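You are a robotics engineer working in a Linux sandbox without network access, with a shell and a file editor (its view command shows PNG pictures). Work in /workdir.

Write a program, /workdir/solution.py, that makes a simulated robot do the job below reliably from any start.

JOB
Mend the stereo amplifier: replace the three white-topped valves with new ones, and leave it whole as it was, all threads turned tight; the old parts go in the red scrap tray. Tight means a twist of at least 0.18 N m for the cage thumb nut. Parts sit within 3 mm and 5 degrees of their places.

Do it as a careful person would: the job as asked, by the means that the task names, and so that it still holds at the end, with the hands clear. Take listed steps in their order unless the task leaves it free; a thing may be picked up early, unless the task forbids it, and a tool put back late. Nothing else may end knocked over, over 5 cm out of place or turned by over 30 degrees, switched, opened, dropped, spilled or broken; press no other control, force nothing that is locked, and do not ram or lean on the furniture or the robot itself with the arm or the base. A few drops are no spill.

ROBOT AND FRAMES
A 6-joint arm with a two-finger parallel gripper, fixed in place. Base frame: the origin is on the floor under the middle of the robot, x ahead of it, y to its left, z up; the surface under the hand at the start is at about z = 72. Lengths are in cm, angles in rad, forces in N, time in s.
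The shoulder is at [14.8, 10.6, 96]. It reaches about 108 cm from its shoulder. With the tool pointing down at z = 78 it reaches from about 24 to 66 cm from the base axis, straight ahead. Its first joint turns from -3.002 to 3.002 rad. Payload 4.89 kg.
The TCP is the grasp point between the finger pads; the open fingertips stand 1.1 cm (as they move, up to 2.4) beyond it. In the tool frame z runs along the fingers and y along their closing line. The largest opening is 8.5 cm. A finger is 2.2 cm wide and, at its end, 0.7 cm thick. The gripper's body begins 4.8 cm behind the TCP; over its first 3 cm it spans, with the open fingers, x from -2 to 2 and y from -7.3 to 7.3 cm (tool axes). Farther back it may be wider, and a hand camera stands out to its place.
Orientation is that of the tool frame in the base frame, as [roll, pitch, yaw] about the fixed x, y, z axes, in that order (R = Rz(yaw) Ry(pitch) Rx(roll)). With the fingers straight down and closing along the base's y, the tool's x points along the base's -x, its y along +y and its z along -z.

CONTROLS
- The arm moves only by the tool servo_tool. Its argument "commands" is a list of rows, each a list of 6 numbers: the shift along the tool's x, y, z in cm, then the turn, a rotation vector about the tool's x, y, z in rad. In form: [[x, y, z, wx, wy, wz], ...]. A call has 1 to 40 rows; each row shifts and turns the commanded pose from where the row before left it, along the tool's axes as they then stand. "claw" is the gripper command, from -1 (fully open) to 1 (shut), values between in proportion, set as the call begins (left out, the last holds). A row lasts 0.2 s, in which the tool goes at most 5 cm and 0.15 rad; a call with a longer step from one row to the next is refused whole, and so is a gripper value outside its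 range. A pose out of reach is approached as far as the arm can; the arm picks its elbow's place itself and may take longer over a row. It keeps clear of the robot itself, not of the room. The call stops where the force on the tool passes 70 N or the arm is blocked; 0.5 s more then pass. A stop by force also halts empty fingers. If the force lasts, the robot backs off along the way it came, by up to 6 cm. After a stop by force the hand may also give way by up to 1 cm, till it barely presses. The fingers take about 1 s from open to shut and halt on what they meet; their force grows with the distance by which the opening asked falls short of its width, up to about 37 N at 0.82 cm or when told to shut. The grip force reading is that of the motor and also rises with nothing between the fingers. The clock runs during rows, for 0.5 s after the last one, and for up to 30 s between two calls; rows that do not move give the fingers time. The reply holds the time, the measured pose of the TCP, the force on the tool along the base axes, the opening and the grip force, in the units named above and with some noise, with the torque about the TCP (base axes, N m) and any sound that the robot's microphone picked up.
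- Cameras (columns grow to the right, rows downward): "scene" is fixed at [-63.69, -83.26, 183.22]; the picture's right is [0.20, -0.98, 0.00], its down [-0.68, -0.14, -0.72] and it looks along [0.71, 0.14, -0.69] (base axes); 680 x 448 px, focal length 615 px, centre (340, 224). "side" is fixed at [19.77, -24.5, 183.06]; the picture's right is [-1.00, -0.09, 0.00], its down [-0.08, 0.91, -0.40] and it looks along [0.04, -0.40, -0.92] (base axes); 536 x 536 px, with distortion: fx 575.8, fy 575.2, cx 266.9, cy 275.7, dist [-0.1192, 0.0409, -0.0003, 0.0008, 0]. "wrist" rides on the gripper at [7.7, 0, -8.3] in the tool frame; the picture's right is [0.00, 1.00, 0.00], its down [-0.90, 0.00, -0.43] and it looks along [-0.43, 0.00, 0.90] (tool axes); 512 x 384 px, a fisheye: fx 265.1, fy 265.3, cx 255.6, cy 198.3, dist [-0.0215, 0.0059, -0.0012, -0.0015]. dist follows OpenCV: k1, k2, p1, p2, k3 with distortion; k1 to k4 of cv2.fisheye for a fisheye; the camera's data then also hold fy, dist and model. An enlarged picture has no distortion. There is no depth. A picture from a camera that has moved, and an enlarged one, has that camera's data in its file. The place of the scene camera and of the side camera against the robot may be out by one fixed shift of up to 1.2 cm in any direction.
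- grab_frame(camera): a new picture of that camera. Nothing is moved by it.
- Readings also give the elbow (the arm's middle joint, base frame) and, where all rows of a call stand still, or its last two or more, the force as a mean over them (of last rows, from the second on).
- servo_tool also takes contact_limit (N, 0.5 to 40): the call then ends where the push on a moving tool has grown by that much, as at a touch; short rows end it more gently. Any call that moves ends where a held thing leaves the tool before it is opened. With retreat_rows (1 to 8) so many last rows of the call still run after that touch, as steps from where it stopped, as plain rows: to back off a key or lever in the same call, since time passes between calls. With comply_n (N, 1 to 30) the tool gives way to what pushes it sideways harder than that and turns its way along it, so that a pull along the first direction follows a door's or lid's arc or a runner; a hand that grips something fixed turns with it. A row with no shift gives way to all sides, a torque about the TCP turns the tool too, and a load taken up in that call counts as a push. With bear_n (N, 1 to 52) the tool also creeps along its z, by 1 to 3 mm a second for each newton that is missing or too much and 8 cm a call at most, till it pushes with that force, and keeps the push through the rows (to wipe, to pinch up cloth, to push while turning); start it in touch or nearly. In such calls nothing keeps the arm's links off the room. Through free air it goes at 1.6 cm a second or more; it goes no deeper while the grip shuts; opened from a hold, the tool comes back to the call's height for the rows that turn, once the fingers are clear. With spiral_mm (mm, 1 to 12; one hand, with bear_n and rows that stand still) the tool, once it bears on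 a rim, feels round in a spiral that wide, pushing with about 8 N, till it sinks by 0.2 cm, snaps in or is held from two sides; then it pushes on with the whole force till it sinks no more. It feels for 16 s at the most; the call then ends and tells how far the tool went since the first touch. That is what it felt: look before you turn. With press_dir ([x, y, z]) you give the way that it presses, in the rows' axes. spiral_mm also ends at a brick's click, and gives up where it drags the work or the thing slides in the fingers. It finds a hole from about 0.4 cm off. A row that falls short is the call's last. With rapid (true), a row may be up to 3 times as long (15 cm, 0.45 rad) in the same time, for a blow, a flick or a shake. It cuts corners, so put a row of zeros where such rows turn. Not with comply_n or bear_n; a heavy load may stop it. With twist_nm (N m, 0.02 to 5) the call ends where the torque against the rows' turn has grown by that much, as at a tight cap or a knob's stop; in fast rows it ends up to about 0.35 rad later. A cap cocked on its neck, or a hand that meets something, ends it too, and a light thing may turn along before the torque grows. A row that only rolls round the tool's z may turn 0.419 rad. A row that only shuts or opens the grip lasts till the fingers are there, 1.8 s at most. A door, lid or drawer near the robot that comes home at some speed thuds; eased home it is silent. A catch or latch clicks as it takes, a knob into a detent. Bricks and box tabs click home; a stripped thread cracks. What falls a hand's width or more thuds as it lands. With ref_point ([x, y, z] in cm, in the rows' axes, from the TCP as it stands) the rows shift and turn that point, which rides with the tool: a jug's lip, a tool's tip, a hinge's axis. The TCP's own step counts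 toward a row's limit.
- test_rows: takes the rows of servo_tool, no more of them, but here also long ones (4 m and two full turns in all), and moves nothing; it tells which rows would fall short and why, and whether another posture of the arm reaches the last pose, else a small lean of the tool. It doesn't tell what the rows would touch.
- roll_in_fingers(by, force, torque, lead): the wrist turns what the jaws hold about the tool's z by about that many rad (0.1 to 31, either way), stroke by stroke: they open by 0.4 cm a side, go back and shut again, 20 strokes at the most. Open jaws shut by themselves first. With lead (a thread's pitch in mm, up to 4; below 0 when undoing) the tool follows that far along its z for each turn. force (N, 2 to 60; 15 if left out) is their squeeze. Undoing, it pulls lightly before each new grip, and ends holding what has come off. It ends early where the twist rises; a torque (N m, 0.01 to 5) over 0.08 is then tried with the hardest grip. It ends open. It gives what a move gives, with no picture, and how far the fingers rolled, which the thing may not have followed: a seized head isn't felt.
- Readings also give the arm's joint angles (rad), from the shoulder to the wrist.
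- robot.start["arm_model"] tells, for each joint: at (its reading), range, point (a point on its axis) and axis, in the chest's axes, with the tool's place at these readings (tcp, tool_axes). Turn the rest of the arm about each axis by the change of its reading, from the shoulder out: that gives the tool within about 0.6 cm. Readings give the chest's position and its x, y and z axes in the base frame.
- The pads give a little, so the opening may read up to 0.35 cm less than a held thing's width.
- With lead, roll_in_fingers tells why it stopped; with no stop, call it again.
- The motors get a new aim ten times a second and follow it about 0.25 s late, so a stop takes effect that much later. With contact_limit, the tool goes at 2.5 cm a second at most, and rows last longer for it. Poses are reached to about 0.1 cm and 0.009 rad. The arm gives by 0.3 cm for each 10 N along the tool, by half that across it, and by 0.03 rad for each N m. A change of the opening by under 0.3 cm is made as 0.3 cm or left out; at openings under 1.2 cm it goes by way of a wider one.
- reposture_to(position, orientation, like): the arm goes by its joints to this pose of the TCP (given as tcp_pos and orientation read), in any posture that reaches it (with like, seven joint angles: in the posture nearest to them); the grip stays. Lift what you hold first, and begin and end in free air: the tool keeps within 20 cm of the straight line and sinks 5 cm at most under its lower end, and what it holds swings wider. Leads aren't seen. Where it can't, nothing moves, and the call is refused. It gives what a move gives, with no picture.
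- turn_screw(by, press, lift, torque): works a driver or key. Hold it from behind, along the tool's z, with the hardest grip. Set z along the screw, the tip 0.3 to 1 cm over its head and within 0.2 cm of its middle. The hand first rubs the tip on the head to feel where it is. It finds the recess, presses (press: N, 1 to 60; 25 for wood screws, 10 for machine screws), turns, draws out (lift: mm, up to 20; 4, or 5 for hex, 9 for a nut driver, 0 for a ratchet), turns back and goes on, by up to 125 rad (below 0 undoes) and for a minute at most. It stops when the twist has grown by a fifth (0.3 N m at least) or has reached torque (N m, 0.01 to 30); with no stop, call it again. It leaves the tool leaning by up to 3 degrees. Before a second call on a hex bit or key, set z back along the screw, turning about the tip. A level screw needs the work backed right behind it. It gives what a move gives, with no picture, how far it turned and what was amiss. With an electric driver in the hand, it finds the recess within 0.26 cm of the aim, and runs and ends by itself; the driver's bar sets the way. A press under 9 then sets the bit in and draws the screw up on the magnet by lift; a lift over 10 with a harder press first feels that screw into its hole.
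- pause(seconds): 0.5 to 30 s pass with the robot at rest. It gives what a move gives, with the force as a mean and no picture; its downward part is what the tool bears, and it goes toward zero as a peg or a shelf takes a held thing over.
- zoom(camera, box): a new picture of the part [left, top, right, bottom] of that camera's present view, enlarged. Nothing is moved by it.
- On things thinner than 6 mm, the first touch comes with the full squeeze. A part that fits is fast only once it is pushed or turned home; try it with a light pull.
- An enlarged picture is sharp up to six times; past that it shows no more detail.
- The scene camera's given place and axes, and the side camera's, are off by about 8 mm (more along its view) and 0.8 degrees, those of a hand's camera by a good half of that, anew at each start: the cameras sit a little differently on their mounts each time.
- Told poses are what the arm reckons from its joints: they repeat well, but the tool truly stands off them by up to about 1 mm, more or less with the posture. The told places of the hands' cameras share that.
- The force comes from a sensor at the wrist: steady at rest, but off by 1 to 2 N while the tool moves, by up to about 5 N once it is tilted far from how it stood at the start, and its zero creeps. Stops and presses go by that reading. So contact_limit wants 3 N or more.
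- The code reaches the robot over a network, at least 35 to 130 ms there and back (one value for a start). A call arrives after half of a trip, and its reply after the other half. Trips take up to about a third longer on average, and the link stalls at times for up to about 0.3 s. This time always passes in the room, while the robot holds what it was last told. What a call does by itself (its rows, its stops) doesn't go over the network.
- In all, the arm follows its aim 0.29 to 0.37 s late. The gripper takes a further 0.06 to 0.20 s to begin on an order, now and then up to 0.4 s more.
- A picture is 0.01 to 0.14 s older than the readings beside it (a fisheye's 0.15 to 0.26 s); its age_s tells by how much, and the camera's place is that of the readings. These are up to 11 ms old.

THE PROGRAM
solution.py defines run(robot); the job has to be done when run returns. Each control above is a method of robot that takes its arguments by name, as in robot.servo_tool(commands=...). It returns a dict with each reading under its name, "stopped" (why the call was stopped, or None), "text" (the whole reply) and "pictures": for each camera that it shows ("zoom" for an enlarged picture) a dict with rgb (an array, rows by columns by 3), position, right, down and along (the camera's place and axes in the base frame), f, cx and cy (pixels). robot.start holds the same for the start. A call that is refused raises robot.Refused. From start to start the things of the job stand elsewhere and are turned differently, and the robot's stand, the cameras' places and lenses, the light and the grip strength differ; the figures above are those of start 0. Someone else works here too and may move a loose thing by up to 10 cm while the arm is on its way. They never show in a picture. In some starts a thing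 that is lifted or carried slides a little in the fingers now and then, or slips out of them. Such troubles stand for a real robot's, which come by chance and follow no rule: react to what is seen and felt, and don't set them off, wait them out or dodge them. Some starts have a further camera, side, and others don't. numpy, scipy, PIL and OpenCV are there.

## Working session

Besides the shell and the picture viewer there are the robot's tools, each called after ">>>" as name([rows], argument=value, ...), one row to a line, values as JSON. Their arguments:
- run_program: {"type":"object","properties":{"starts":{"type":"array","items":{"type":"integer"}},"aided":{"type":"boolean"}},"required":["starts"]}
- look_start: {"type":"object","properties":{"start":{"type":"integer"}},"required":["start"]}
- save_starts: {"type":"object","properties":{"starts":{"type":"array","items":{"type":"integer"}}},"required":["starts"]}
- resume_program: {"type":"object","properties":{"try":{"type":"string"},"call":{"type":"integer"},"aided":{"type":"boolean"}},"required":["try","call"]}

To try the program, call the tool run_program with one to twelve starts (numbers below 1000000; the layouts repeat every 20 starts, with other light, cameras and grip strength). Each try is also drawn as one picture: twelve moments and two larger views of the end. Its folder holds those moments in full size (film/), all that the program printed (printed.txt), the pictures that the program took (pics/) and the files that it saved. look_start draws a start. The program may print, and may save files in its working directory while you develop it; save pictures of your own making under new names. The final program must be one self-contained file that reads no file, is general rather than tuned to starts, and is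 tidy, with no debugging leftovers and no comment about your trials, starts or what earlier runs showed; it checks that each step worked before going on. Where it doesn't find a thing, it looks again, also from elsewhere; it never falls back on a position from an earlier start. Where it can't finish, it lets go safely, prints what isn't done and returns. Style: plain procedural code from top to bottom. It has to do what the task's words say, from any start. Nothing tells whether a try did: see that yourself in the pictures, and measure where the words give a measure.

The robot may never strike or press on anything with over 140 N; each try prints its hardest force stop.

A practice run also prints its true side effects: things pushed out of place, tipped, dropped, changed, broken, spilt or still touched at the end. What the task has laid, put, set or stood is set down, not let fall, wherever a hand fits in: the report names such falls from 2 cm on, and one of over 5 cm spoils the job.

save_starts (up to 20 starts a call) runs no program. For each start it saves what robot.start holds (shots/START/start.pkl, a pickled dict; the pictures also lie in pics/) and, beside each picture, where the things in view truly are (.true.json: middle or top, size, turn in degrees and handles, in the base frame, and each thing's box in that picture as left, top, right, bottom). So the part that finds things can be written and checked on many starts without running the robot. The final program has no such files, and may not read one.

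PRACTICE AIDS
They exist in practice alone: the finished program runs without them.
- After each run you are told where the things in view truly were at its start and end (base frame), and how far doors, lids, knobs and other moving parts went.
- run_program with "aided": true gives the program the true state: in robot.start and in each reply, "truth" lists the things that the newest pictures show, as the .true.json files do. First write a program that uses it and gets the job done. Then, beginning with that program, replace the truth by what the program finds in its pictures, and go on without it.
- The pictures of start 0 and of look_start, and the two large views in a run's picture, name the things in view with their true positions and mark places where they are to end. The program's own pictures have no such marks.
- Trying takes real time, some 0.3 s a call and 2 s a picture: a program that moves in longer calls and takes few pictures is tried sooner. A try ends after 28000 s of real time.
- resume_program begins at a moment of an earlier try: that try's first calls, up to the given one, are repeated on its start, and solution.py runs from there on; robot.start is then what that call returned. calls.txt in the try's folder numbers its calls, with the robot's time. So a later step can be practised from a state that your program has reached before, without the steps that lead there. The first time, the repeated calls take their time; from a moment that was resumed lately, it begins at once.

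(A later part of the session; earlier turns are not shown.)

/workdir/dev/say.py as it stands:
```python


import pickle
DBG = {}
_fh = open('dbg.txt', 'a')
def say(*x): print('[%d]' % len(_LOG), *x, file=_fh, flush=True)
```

```bash
cd /workdir; ls; wc -l src/*.py; cat dev/build.sh
```

```text
__pycache__
dev
pics
runs
shots
solution.py
src
start0
summ.py
v
   59 src/a_head.py
  205 src/b_vision.py
  209 src/c_motion.py
  581 src/d_job.py
 1054 total
#!/bin/bash
# build.sh dev [extra files] | final
cd /workdir
if [ "$1" = final ]; then cat src/[a-z]_*.py | grep -v '#D$' > solution.py
else shift; cat src/[a-z]_*.py dev/say.py "$@" dev/proxy.py > solution.py; fi
python3 -m py_compile solution.py && python3 -m pyflakes solution.py 2>/dev/null; wc -l solution.py
```

```bash
cd /workdir; cat src/a_head.py src/b_vision.py
```

```text
"""Replaces the white-topped valves of the stereo amplifier and closes it again.

Lengths are in cm. The pose of a thing is (x, y, z, yaw) of the middle of its underside. The
amplifier's own origin lies midway between its two studs, x along the valves, y to the back.
"""
import cv2
import numpy as np
from scipy.optimize import least_squares
from scipy.spatial.transform import Rotation

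Mishap = RuntimeError
UP = np.array([0.0, 0.0, 1.0])
STILL = [0.0] * 6
BENCH_Z = 72 + 2.8  # top of the repair board, until it has been felt

# The amplifier and its parts; heights are above the board.
STUD_X = (-10.8, 10.8)
SOCKET_X = (-6.9, -2.3, 2.3, 6.9)
HOLDER_X = (-5.5, 0.0, 5.5)
DECK, SOCKET_TOP, NUT_SEAT, STUD_TOP = 5.2, 5.4, 16.5, 16.6
CAGE_PLATE, CAGE_TOP = 9.9, 12.8
NUT_HEIGHT, NUT_WIDTH, HANDLE_WIDTH = 1.4, 2.75, 1.4
VALVE_LENGTH, VALVE_WIDTH, VALVE_IN_SOCKET, VALVE_IN_HOLDER = 8.5, 3.1, 5.3, 0.5
TRAY_FLOOR, TRAY_LANES = 0.4, (5.0, 0.0, -5.0)
THREAD, RISE = 12 * np.pi, 0.1 / (2 * np.pi)  # the turn that takes a nut off, and its rise for each radian
TIGHT = 0.18

# The hand. Heights of the tool are above the board, or above the top of the part that it grips.
SURVEY, CARRY_CAGE, CARRY_VALVE, CARRY_NUT = 40.0, 32.2, 28.2, 22.5
NUT_GRIP, CAGE_GRIP, VALVE_GRIP, SHUT_TIPS = 1.1, -0.2, -1.7, 2.37
WRIST_END, STROKE = 2.85, 5.7
HAND = [(x * a, y * b, z) for a in (-1, 1) for b in (-1, 0, 1) for x, y, z in
        ((1.1, 3.3, 2), (1.1, 4, -1.5), (2, 6, -3), (2, 7.3, -5), (2, 7.3, -8), (4, 4, -9), (4.5, 4.5, -15))]
HAND += [(10.5, y, z) for y in (-2.5, 0, 2.5) for z in (-6.5, -11)]

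# Shapes as boxes: x from, x to, y from, y to, z from, z to, colour.
BEIGE, CREAM, BLACK, MESH = (170, 160, 138), (195, 187, 150), (48, 47, 50), (72, 68, 58)
WALNUT, CHERRY, PINE, RED, SMOKE = (98, 62, 42), (142, 92, 62), (185, 145, 85), (175, 45, 42), (60, 55, 50)
AMPLIFIER = [(-13.6, 13.6, -4.4, 12.3, 0, DECK, CREAM),
             (-14.5, -13.6, -4.5, 12.5, 0, 5.4, WALNUT), (13.6, 14.5, -4.5, 12.5, 0, 5.4, WALNUT),
             *[(x - 3.2, x + 3.2, 6.2, 11.2, DECK, 11.2, BLACK) for x in (-8, 0, 8)]]
CAGE = [(-12.2, 12.2, -3.4, 3.4, 0, 9.8, MESH), (-12.2, 12.2, -1.3, 1.3, 9.8, CAGE_PLATE, BLACK),
        (-3.5, 3.5, -0.7, 0.7, 11.4, CAGE_TOP, CHERRY)]
CONTROLS = [(-13, 13, -6.2, -4.4, 0, 4.2, None)]
NUT = [(-1.4, 1.4, -1.4, 1.4, 0, NUT_HEIGHT, None)]
VALVE_ROW = [(x - 1.4, x + 1.4, -1.4, 1.4, DECK, 13.8, None) for x in SOCKET_X]
CLOSED_AMPLIFIER = AMPLIFIER + [(*box[:4], box[4] + DECK, box[5] + DECK, box[6]) for box in CAGE]
OPEN_AMPLIFIER = AMPLIFIER + VALVE_ROW + [(x - .3, x + .3, -.3, .3, DECK, STUD_TOP, None) for x in STUD_X]
HOLDER = [(-8.2, 8.2, -2.7, 2.7, 0, 1.2, PINE), *[(x - 1.2, x + 1.2, -1.2, 1.2, 1.2, 8.6, SMOKE) for x in HOLDER_X]]
TRAY = [(-8.2, 8.2, -5.7, 5.7, 0, TRAY_FLOOR, RED),
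        *[(-8.6, 8.6, y - .2, y + .2, 0, 3.5, RED) for y in (-5.9, 5.9)],
        *[(x - .2, x + .2, -5.7, 5.7, 0, 3.5, RED) for x in (-8.4, 8.4)]]

# Round features as circles: radius, and height above the point that is sought.
NUT_RINGS = [(1.4, 0), (0.33, 0)]
STUD_RINGS = [(0.33, -0.1), (0.2, 0)]
HOLE_RINGS = [(0.51, 0)]
SOCKET_RINGS = [(1.74, 0), (0.97, 0)]
VALVE_RINGS = [(1.5, -1.6), (1.2, -0.9)]


# ---------------------------------------------------------------- pictures

def turned(yaw):
    return Rotation.from_euler('z', yaw).as_matrix()


def at(pose, x, y, z):
    """The point (x, y, z) of a thing, in the base frame."""
    return pose[:3] + turned(pose[3]) @ np.array([x, y, z], float)


def within(pose, points):
    """Base-frame points in a thing's own frame."""
    return (points - pose[:3]) @ turned(pose[3])


def view_of(picture, mount=np.zeros(6)):
    """A picture with its camera's place; mount corrects that by a turn and a shift in the camera's axes."""
    axes = np.array([picture['right'], picture['down'], picture['along']], float).T
    return dict(picture, eye=picture['position'] + axes @ mount[3:],
                axes=axes @ Rotation.from_rotvec(mount[:3]).as_matrix())


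def pixels(view, points):
    x, y, z = np.moveaxis((points - view['eye']) @ view['axes'], -1, 0)
    k = view.get('dist')
    if view.get('model') == 'fisheye':
        radius = np.hypot(x, y) + 1e-9
        angle = np.arctan2(radius, z)
        scale = angle * np.polyval([*k[::-1], 1], angle ** 2) / radius
    else:
        scale = 1 / np.maximum(z, 1e-3)
        if k is not None:
            square = np.minimum((x * x + y * y) * scale ** 2, 1)
            scale = scale * (1 + k[0] * square + k[1] * square ** 2)
    return view['f'] * x * scale + view['cx'], view.get('fy', view['f']) * y * scale + view['cy']


def sample(view, image, points, border=cv2.BORDER_REPLICATE):
    """The image's values at a two-dimensional array of points."""
    u, v = pixels(view, points)
    return cv2.remap(image, u.astype(np.float32), v.astype(np.float32), cv2.INTER_LINEAR, borderMode=border)


def level_grid(centre, half, step, axes=np.eye(3)):
    ticks = np.arange(-round(half / step), round(half / step) + 1) * step
    x, y = np.meshgrid(ticks, ticks)
    return centre + x[..., None] * axes[:, 0] + y[..., None] * axes[:, 1]


def softened(view, image, point, blur):
    """The image blurred by so many cm at that point."""
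    return cv2.GaussianBlur(image, (0, 0), max(blur * view['f'] / np.linalg.norm(point - view['eye']), 0.5))


def tones(rgb):
    """Brightness and two hues, on scales where light and colour cast only add a constant."""
    r, g, b = np.moveaxis(np.log(np.asarray(rgb, np.float32) + 12), -1, 0)
    return np.stack([(r + g + b) / 3, 1.5 * (r - g), 1.5 * (g - b)], -1)


# ---------------------------------------------------------------- finding shapes

def skin(shape, spacing):
    """Points on a shape and on the board round it, with their tones."""
    low, high = np.min([box[0:4:2] for box in shape], 0) - 3, np.max([box[1:4:2] for box in shape], 0) + 3
    points, colours = [], []
    for box in [(low[0], high[0], low[1], high[1], 0, 0, BEIGE)] + [box for box in shape if box[6]]:
        ends = np.reshape(box[:6], (3, 2))
        ticks = [np.linspace(a, b, 2 * int(np.ceil((b - a) / spacing)) + 1)[1::2] for a, b in ends]
        for axis, side in ((0, 0), (0, 1), (1, 0), (1, 1), (2, 1)):
            if axis == 2 or ends[2, 1] - ends[2, 0] > 1:
                face = [[ends[axis, side] + 0.02 * (side - 0.5)] if i == axis else ticks[i] for i in range(3)]
                points += np.stack(np.meshgrid(*face), -1).reshape(-1, 3).tolist()
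                colours += [np.multiply(box[6], 1 if axis == 2 else 0.75)] * (len(points) - len(colours))
    return np.array(points), tones(colours)


def unhidden(shape, points, eye):
    """Which points are not covered by the shape itself, seen from eye."""
    ends = np.array([box[:6] for box in shape], float).reshape(-1, 3, 2)
    cuts = (ends[None] - points[:, None, :, None]) / (eye - points + 1e-9)[:, None, :, None]
    enter, leave = cuts.min(3).max(2), cuts.max(3).min(2)
    return ~((enter < leave) & (leave > 0)).any(1)


def likeness(view, image, points, wanted, poses):
    """For each pose, the share of the shape's pattern that the picture shows there."""
    cos, sin = np.cos(poses[:, 3:]), np.sin(poses[:, 3:])
    x, y, z = points.T
    placed = np.stack([cos * x - sin * y + poses[:, :1], sin * x + cos * y + poses[:, 1:2], z + poses[:, 2:3]], -1)
    seen = sample(view, image, placed, cv2.BORDER_CONSTANT)
    seen = seen - seen.mean(1, keepdims=True)
    wanted = wanted - wanted.mean(0)
    power = (wanted ** 2).sum()
    return np.einsum('ijk,jk->i', seen, wanted) / np.sqrt(power * np.maximum((seen ** 2).sum((1, 2)), power / 4))


def refine_shape(view, image, shape, surface, pose):
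    points, wanted = surface
    moves = np.stack(np.meshgrid([0, -1, 1], [0, -1, 1], [0], [0, -0.08, 0.08]), -1).reshape(-1, 4)
    for step in (1.5, 0.7, 0.3, 0.12):
        shown = unhidden(shape, points, within(pose, view['eye']))
        soft = softened(view, image, pose[:3], 0.15 + step / 2)
        for _ in range(6):
            scores = likeness(view, soft, points[shown], wanted[shown], pose + step * moves)
            pose = pose + step * moves[scores.argmax()]
            if scores.argmax() == 0:
                break
    return scores.max(), pose


def find_shape(view, shape, centre, reach, yaws=np.arange(-np.pi, np.pi, np.pi / 12)):
    """Score and pose of the best match of a shape that stands within reach of centre."""
    image = tones(view['rgb'])
    soft = softened(view, image, centre, 1.2)
    places = level_grid(centre, reach, 2.5).reshape(-1, 3)
    places = places[np.linalg.norm(places - centre, axis=1) <= reach]
    points, wanted = skin(shape, 2.5)
    guesses = []
    for yaw in yaws:
        shown = unhidden(shape, points, within(np.r_[centre, yaw], view['eye']))
        poses = np.c_[places, np.full(len(places), yaw)]
        scores = likeness(view, soft, points[shown], wanted[shown], poses)
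        guesses.append((scores.max(), poses[scores.argmax()]))
    guesses.sort(key=lambda guess: -guess[0])
    surface = skin(shape, 0.8)
    return max((refine_shape(view, image, shape, surface, pose) for _, pose in guesses[:6]), key=lambda fit: fit[0])


# ---------------------------------------------------------------- finding circles

def ring_map(view, image, centre, reach, step, ring, axes):
    """For each place round centre, the share of a circle's outline that shows as an edge."""
    radius, height = ring
    margin = int(radius / step) + 4
    grid = level_grid(centre + height * axes[:, 2], (round(reach / step) + margin) * step, step, axes)
    level = sample(view, image, grid)
    dx, dy = (cv2.Sobel(level, cv2.CV_32F, *order) / 8 for order in ((1, 0), (0, 1)))
    power = (dx * dx + dy * dy).sum(-1) + 0.02 ** 2
    x, y = np.meshgrid(*[np.arange(-margin, margin + 1)] * 2)
    band = np.exp(-0.5 * (np.hypot(x, y) - radius / step) ** 2)
    twice = 2 * np.arctan2(y, x)
    share = sum(cv2.filter2D(edge.sum(-1) / power, -1, band * wave / band.sum())
                for edge, wave in ((dx * dx - dy * dy, np.cos(twice)), (2 * dx * dy, np.sin(twice))))
    return share[margin:-margin, margin:-margin]


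def ring_edge(view, image, centre, ring, axes, span):
    """The points of the sharpest edge near a circle, relative to its centre in its plane."""
    radius, height = ring
    angles = np.linspace(0, 2 * np.pi, 72, endpoint=False)
    spokes = np.c_[np.cos(angles), np.sin(angles)]
    radii = radius + np.linspace(-span, span, 25)
    profile = sample(view, image, centre + height * axes[:, 2] + radii[:, None] * (spokes @ axes[:, :2].T)[:, None])
    slope = np.linalg.norm(profile[:, 4:] - profile[:, :-4], axis=-1)
    peak = slope.argmax(1)
    good = (peak > 0) & (peak < slope.shape[1] - 1) & (slope.max(1) > 0.02)
    return (radii[2:-2][peak, None] * spokes)[good]


def find_rings(view, rings, guess, reach, heights=(0,), axes=np.eye(3)):
    """Score and centre of the best set of coaxial circles near guess, trying these changes of height."""
    step = max(0.03, reach / 120, np.linalg.norm(guess - view['eye']) / view['f'])
    image = softened(view, np.log(view['rgb'].astype(np.float32) + 25), guess, 0.6 * step)
    score, centre = -1, guess
    for height in heights:
        ray = guess - view['eye']
        middle = guess + ray * height / (ray @ axes[:, 2])
        share = np.mean([ring_map(view, image, middle, reach, step, ring, axes) for ring in rings], 0)
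        if share.max() > score:
            score, centre = share.max(), level_grid(middle, reach, step, axes).reshape(-1, 3)[share.argmax()]
    for span in (0.04 + 2 * step, 0.03 + step):
        edges = [ring_edge(view, image, centre, ring, axes, span) for ring in rings]
        if sum(map(len, edges)) < 20:
            return 0, centre
        fit = least_squares(lambda c: np.concatenate([np.linalg.norm(edge - c[:2], axis=1) - radius
                                                      for edge, radius in zip(edges, c[2:])]),
                            [0, 0, *[ring[0] for ring in rings]], loss='cauchy', f_scale=0.015)
        centre = centre + axes[:, :2] @ fit.x[:2]
        rings = [(radius, ring[1]) for radius, ring in zip(fit.x[2:], rings)]
    DBG['rings'] = [round(r[0], 3) for r in rings]  #D
    return score, centre


def fit_mount(sightings, points, height=None):
    """The wrist camera's mount and the points that agree best with its (picture, index, point seen) sightings."""
    rays = [(view['eye'], view['axes'], np.array([view['right'], view['down'], view['along']]).T, view['position'],
             index, seen) for view, index, seen in sightings]

    def errors(guess):
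        turn, found = Rotation.from_rotvec(guess[:3]).as_matrix(), guess[6:].reshape(-1, 3)
        misses = []
        for eye, axes, told, position, index, seen in rays:
            ray = told @ turn @ axes.T @ (seen - eye)
            misses += list(np.cross(found[index] - position - told @ guess[3:6], ray / np.linalg.norm(ray)) / 0.015)
        level = found[:, 2] - (found[:, 2].mean() if height is None else height)
        return np.r_[misses, guess[:3] / 0.012, guess[3:6] / 0.5, level / 0.04]

    fit = least_squares(errors, np.r_[np.zeros(6), np.ravel(points)], x_scale=np.r_[[0.01] * 3, [0.3] * (3 + np.size(points))])
    fit = least_squares(errors, fit.x, loss='soft_l1', f_scale=2.0, x_scale='jac')
    miss = np.linalg.norm(fit.fun[:3 * len(rays)].reshape(-1, 3), axis=1) * 0.015
    return fit.x[:6], fit.x[6:].reshape(-1, 3), miss
```

```bash
cd /workdir; cat src/c_motion.py
```

```text
# ---------------------------------------------------------------- moving the arm

def note(arm, reading):
    arm.update(reading=reading, place=np.array(reading['tcp_pos'], float),
               axes=Rotation.from_euler('xyz', reading['orientation']).as_matrix())


def arm_of(robot):
    """What is known of the arm: its measured and commanded pose, and its camera in the tool frame."""
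    arm = dict(robot=robot, mount=np.zeros(6), held=None)
    note(arm, robot.start)
    picture = robot.start['pictures']['wrist']
    lens = {name: picture[name] @ arm['axes'] for name in ('right', 'down', 'along')}
    arm.update(aim=arm['place'], aim_axes=arm['axes'],
               lens=dict(picture, position=(picture['position'] - arm['place']) @ arm['axes'], **lens),
               pivot=np.add(robot.start['chest position'], robot.start['arm_model']['point'][0]))
    return arm


def downward(yaw):
    """The tool's axes with the fingers straight down and the camera on the side that yaw points to."""
    return turned(yaw) @ np.diag([1.0, -1.0, -1.0])


def levelled(axes):
    return downward(np.arctan2(axes[1, 0], axes[0, 0]))


def bearing(arm, place):
    return np.arctan2(place[1] - arm['pivot'][1], place[0] - arm['pivot'][0])


def wrapped(angle):
    return (angle + np.pi) % (2 * np.pi) - np.pi


def wrist(arm):
    return arm['reading']['joint angles'][-1]


def heard(arm, sound):
    return any(line.startswith('heard') and sound in line for line in arm['reading']['text'].splitlines())


def servo(arm, rows, **options):
    """Runs the rows and keeps track of the commanded pose. True if a touch or a twist ended them."""
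    rows, begin = np.array(rows, float), arm['aim']
    note(arm, arm['robot'].servo_tool(commands=rows.tolist(), **options))
    for row in rows:
        arm['aim'] = arm['aim'] + arm['aim_axes'] @ row[:3]
        arm['aim_axes'] = arm['aim_axes'] @ Rotation.from_rotvec(row[3:]).as_matrix()
    stop = arm['reading']['stopped'] or ''
    if "row's line" in stop and not rows[:, 3:].sum(0).round(1).any():
        way = (arm['aim'] - begin) / max(np.linalg.norm(arm['aim'] - begin), 1e-6)
        arm['aim'] = begin + way * ((arm['place'] - begin) @ way)
    elif stop:
        arm.update(aim=arm['place'], aim_axes=arm['axes'])
    if 'left the tool' in stop:
        arm['held'] = None
        raise Mishap('a part slipped out of the fingers')
    if stop and 'asked' not in stop and 'spiral_mm' not in options:
        raise Mishap('the arm was stopped')
    if 'out of reach' in arm['reading']['text']:
        arm.update(aim=arm['place'], aim_axes=arm['axes'])
        raise Mishap('a place is out of reach')
    return bool(stop)


def row_between(place, axes, goal, goal_axes):
    return np.r_[(goal - place) @ axes, Rotation.from_matrix(axes.T @ goal_axes).as_rotvec()]


def go(arm, place, axes=None, step=4.0, **options):
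    """Moves straight to a pose, step cm a row, and comes to rest. True if a touch ended the move."""
    whole = row_between(arm['aim'], arm['aim_axes'], place, arm['aim_axes'] if axes is None else axes)
    count = int(np.ceil(max(np.linalg.norm(whole[:3]) / step, np.linalg.norm(whole[3:]) / 0.14, 1)))
    rows = [np.r_[whole[:3] @ Rotation.from_rotvec(whole[3:] * i / count).as_matrix(), whole[3:]] / count
            for i in range(count)] + [STILL] * 2
    if any(servo(arm, rows[i:i + 40], **options) for i in range(0, len(rows), 40)):
        return True
    if np.linalg.norm(arm['reading']['force']) < 2:
        lean = Rotation.from_matrix(arm['axes'] @ arm['aim_axes'].T).as_rotvec()
        arm['aim'] = arm['place'] - np.clip(arm['place'] - arm['aim'], -0.07, 0.07)
        arm['aim_axes'] = Rotation.from_rotvec(-np.clip(lean, -0.0055, 0.0055)).as_matrix() @ arm['axes']
    return False


def roll(arm, angle, sink=0.0, **options):
    """Turns the tool about its own axis while it sinks by so much. True if a twist ended the turn."""
    count = max(int(np.ceil(abs(angle) / 0.4)), 1)
    return servo(arm, [[0, 0, sink / count, 0, 0, angle / count]] * count, **options)


def roll_needed(arm, place, axes):
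    """The roll to make here, the way that the wrist allows, before moving on to a downward pose."""
    swing = wrapped(bearing(arm, place) - bearing(arm, arm['aim']))
    turn = row_between(arm['aim'], arm['aim_axes'], place, axes)[5]
    return np.clip(wrapped(wrist(arm) + swing + turn) - swing, -WRIST_END, WRIST_END) - wrist(arm)


def at_height(place, z):
    return np.r_[place[:2], z]


def rise(arm, z, **options):
    return z > arm['aim'][2] + 0.2 and go(arm, at_height(arm['aim'], z), **options)


def travel(arm, place, axes, z=None):
    """Rises to the height z, passes over to a downward pose and comes down to it."""
    rise(arm, place[2] if z is None else z)
    angle = roll_needed(arm, place, axes)
    if abs(angle) > 0.7:
        roll(arm, angle)
    if z is not None and z > place[2] + 0.2:
        go(arm, at_height(place, z), axes)
    go(arm, place, axes)


def reachable(arm, poses):
    """Whether the arm can pass through these (place, axes) poses from where it is."""
    angle = roll_needed(arm, *poses[0])
    poses = [(arm['aim'], arm['aim_axes'] @ turned(angle))] + list(poses)
    rows = [[0, 0, 0, 0, 0, angle / 2]] * 2 + [row_between(*a, *b).tolist() for a, b in zip(poses, poses[1:])]
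    return 'every row is in reach' in arm['robot'].test_rows(commands=np.array(rows, float).tolist())['text']


def lower(arm, z):
    """Sinks slowly to the height z through what should be free air."""
    if go(arm, at_height(arm['aim'], z), step=0.4, contact_limit=6):
        raise Mishap('something is in the way of the hand')


def feel_down(arm, z):
    """Creeps down till it touches, at most to the height z. True if it touched."""
    return go(arm, at_height(arm['aim'], z), step=0.1, contact_limit=4)


def feel_in(arm, push, width):
    """Bears down with the held part and feels round for its seat in a spiral. True if it went in."""
    servo(arm, [STILL] * 3, bear_n=push, spiral_mm=width)
    arm.update(aim=arm['place'], aim_axes=arm['axes'])
    say('spiral', arm['reading']['stopped'], heard(arm, 'snap'))  #D
    return 'it sank' in (arm['reading']['stopped'] or '') or heard(arm, 'snap')


def set_jaws(arm, opening):
    servo(arm, [STILL], claw=1 - 2 * opening / 8.5)
    arm['held'] = None


def grip(arm, width):
    servo(arm, [STILL], claw=1)
    arm['held'] = width
    check_hold(arm)


def check_hold(arm):
    if abs(arm['reading']['width'] - arm['held']) > 0.4:
        arm['held'] = None
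        raise Mishap('the fingers do not hold the part')


def bring_over(arm, point, target):
    """Shifts the tool so that a point in its frame, as measured, stands right above target."""
    miss = at_height(target - arm['place'] - arm['axes'] @ point, 0)
    if np.linalg.norm(miss) > 0.05:
        go(arm, arm['aim'] + miss)


def clearance(place, axes, things):
    """How far the hand and its camera stay from these (pose, shape) things."""
    gaps = []
    for pose, shape in things:
        ends = np.array([box[:6] for box in shape], float).reshape(-1, 3, 2)
        points = within(pose, place + np.array(HAND) @ axes.T)[:, None]
        gaps.append(np.linalg.norm(points - np.clip(points, ends[..., 0], ends[..., 1]), axis=-1).min())
    return min(gaps)


# ---------------------------------------------------------------- looking from the wrist

def look(arm):
    return view_of(arm['robot'].grab_frame(camera='wrist')['pictures']['wrist'], arm['mount'])


def look_closely(arm, point, half=2.6):
    """An enlarged view of so many cm round a point."""
    lens = arm['lens']
    sides = {name: arm['axes'] @ lens[name] for name in ('right', 'down', 'along')}
    view = view_of(dict(lens, position=arm['place'] + arm['axes'] @ lens['position'], **sides), arm['mount'])
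    size = int(np.clip(half * view['f'] / np.linalg.norm(point - view['eye']), 43, 150))
    u, v = np.clip(pixels(view, point), size, np.array(lens['rgb'].shape[1::-1]) - size).astype(int).tolist()
    picture = arm['robot'].zoom(camera='wrist', box=[u - size, v - size, u + size, v + size])['pictures']['zoom']
    return view_of(picture, arm['mount'])


def rings_seen(arm, rings, guess, reach):
    """The centre of such circles near guess, or None."""
    score, centre = find_rings(look_closely(arm, guess, reach + rings[0][0] + 0.6), rings, guess, reach)
    say('rings', rings[0], round(score, 2), (centre - guess).round(2), DBG.get('rings'))  #D
    return centre if score > 0.45 else None


def camera_over(arm, point, z, axes):
    """The place of the tool at height z from which its camera looks straight down on a point."""
    return at_height(point - axes[:, 0] * arm['lens']['position'][0], z)
```

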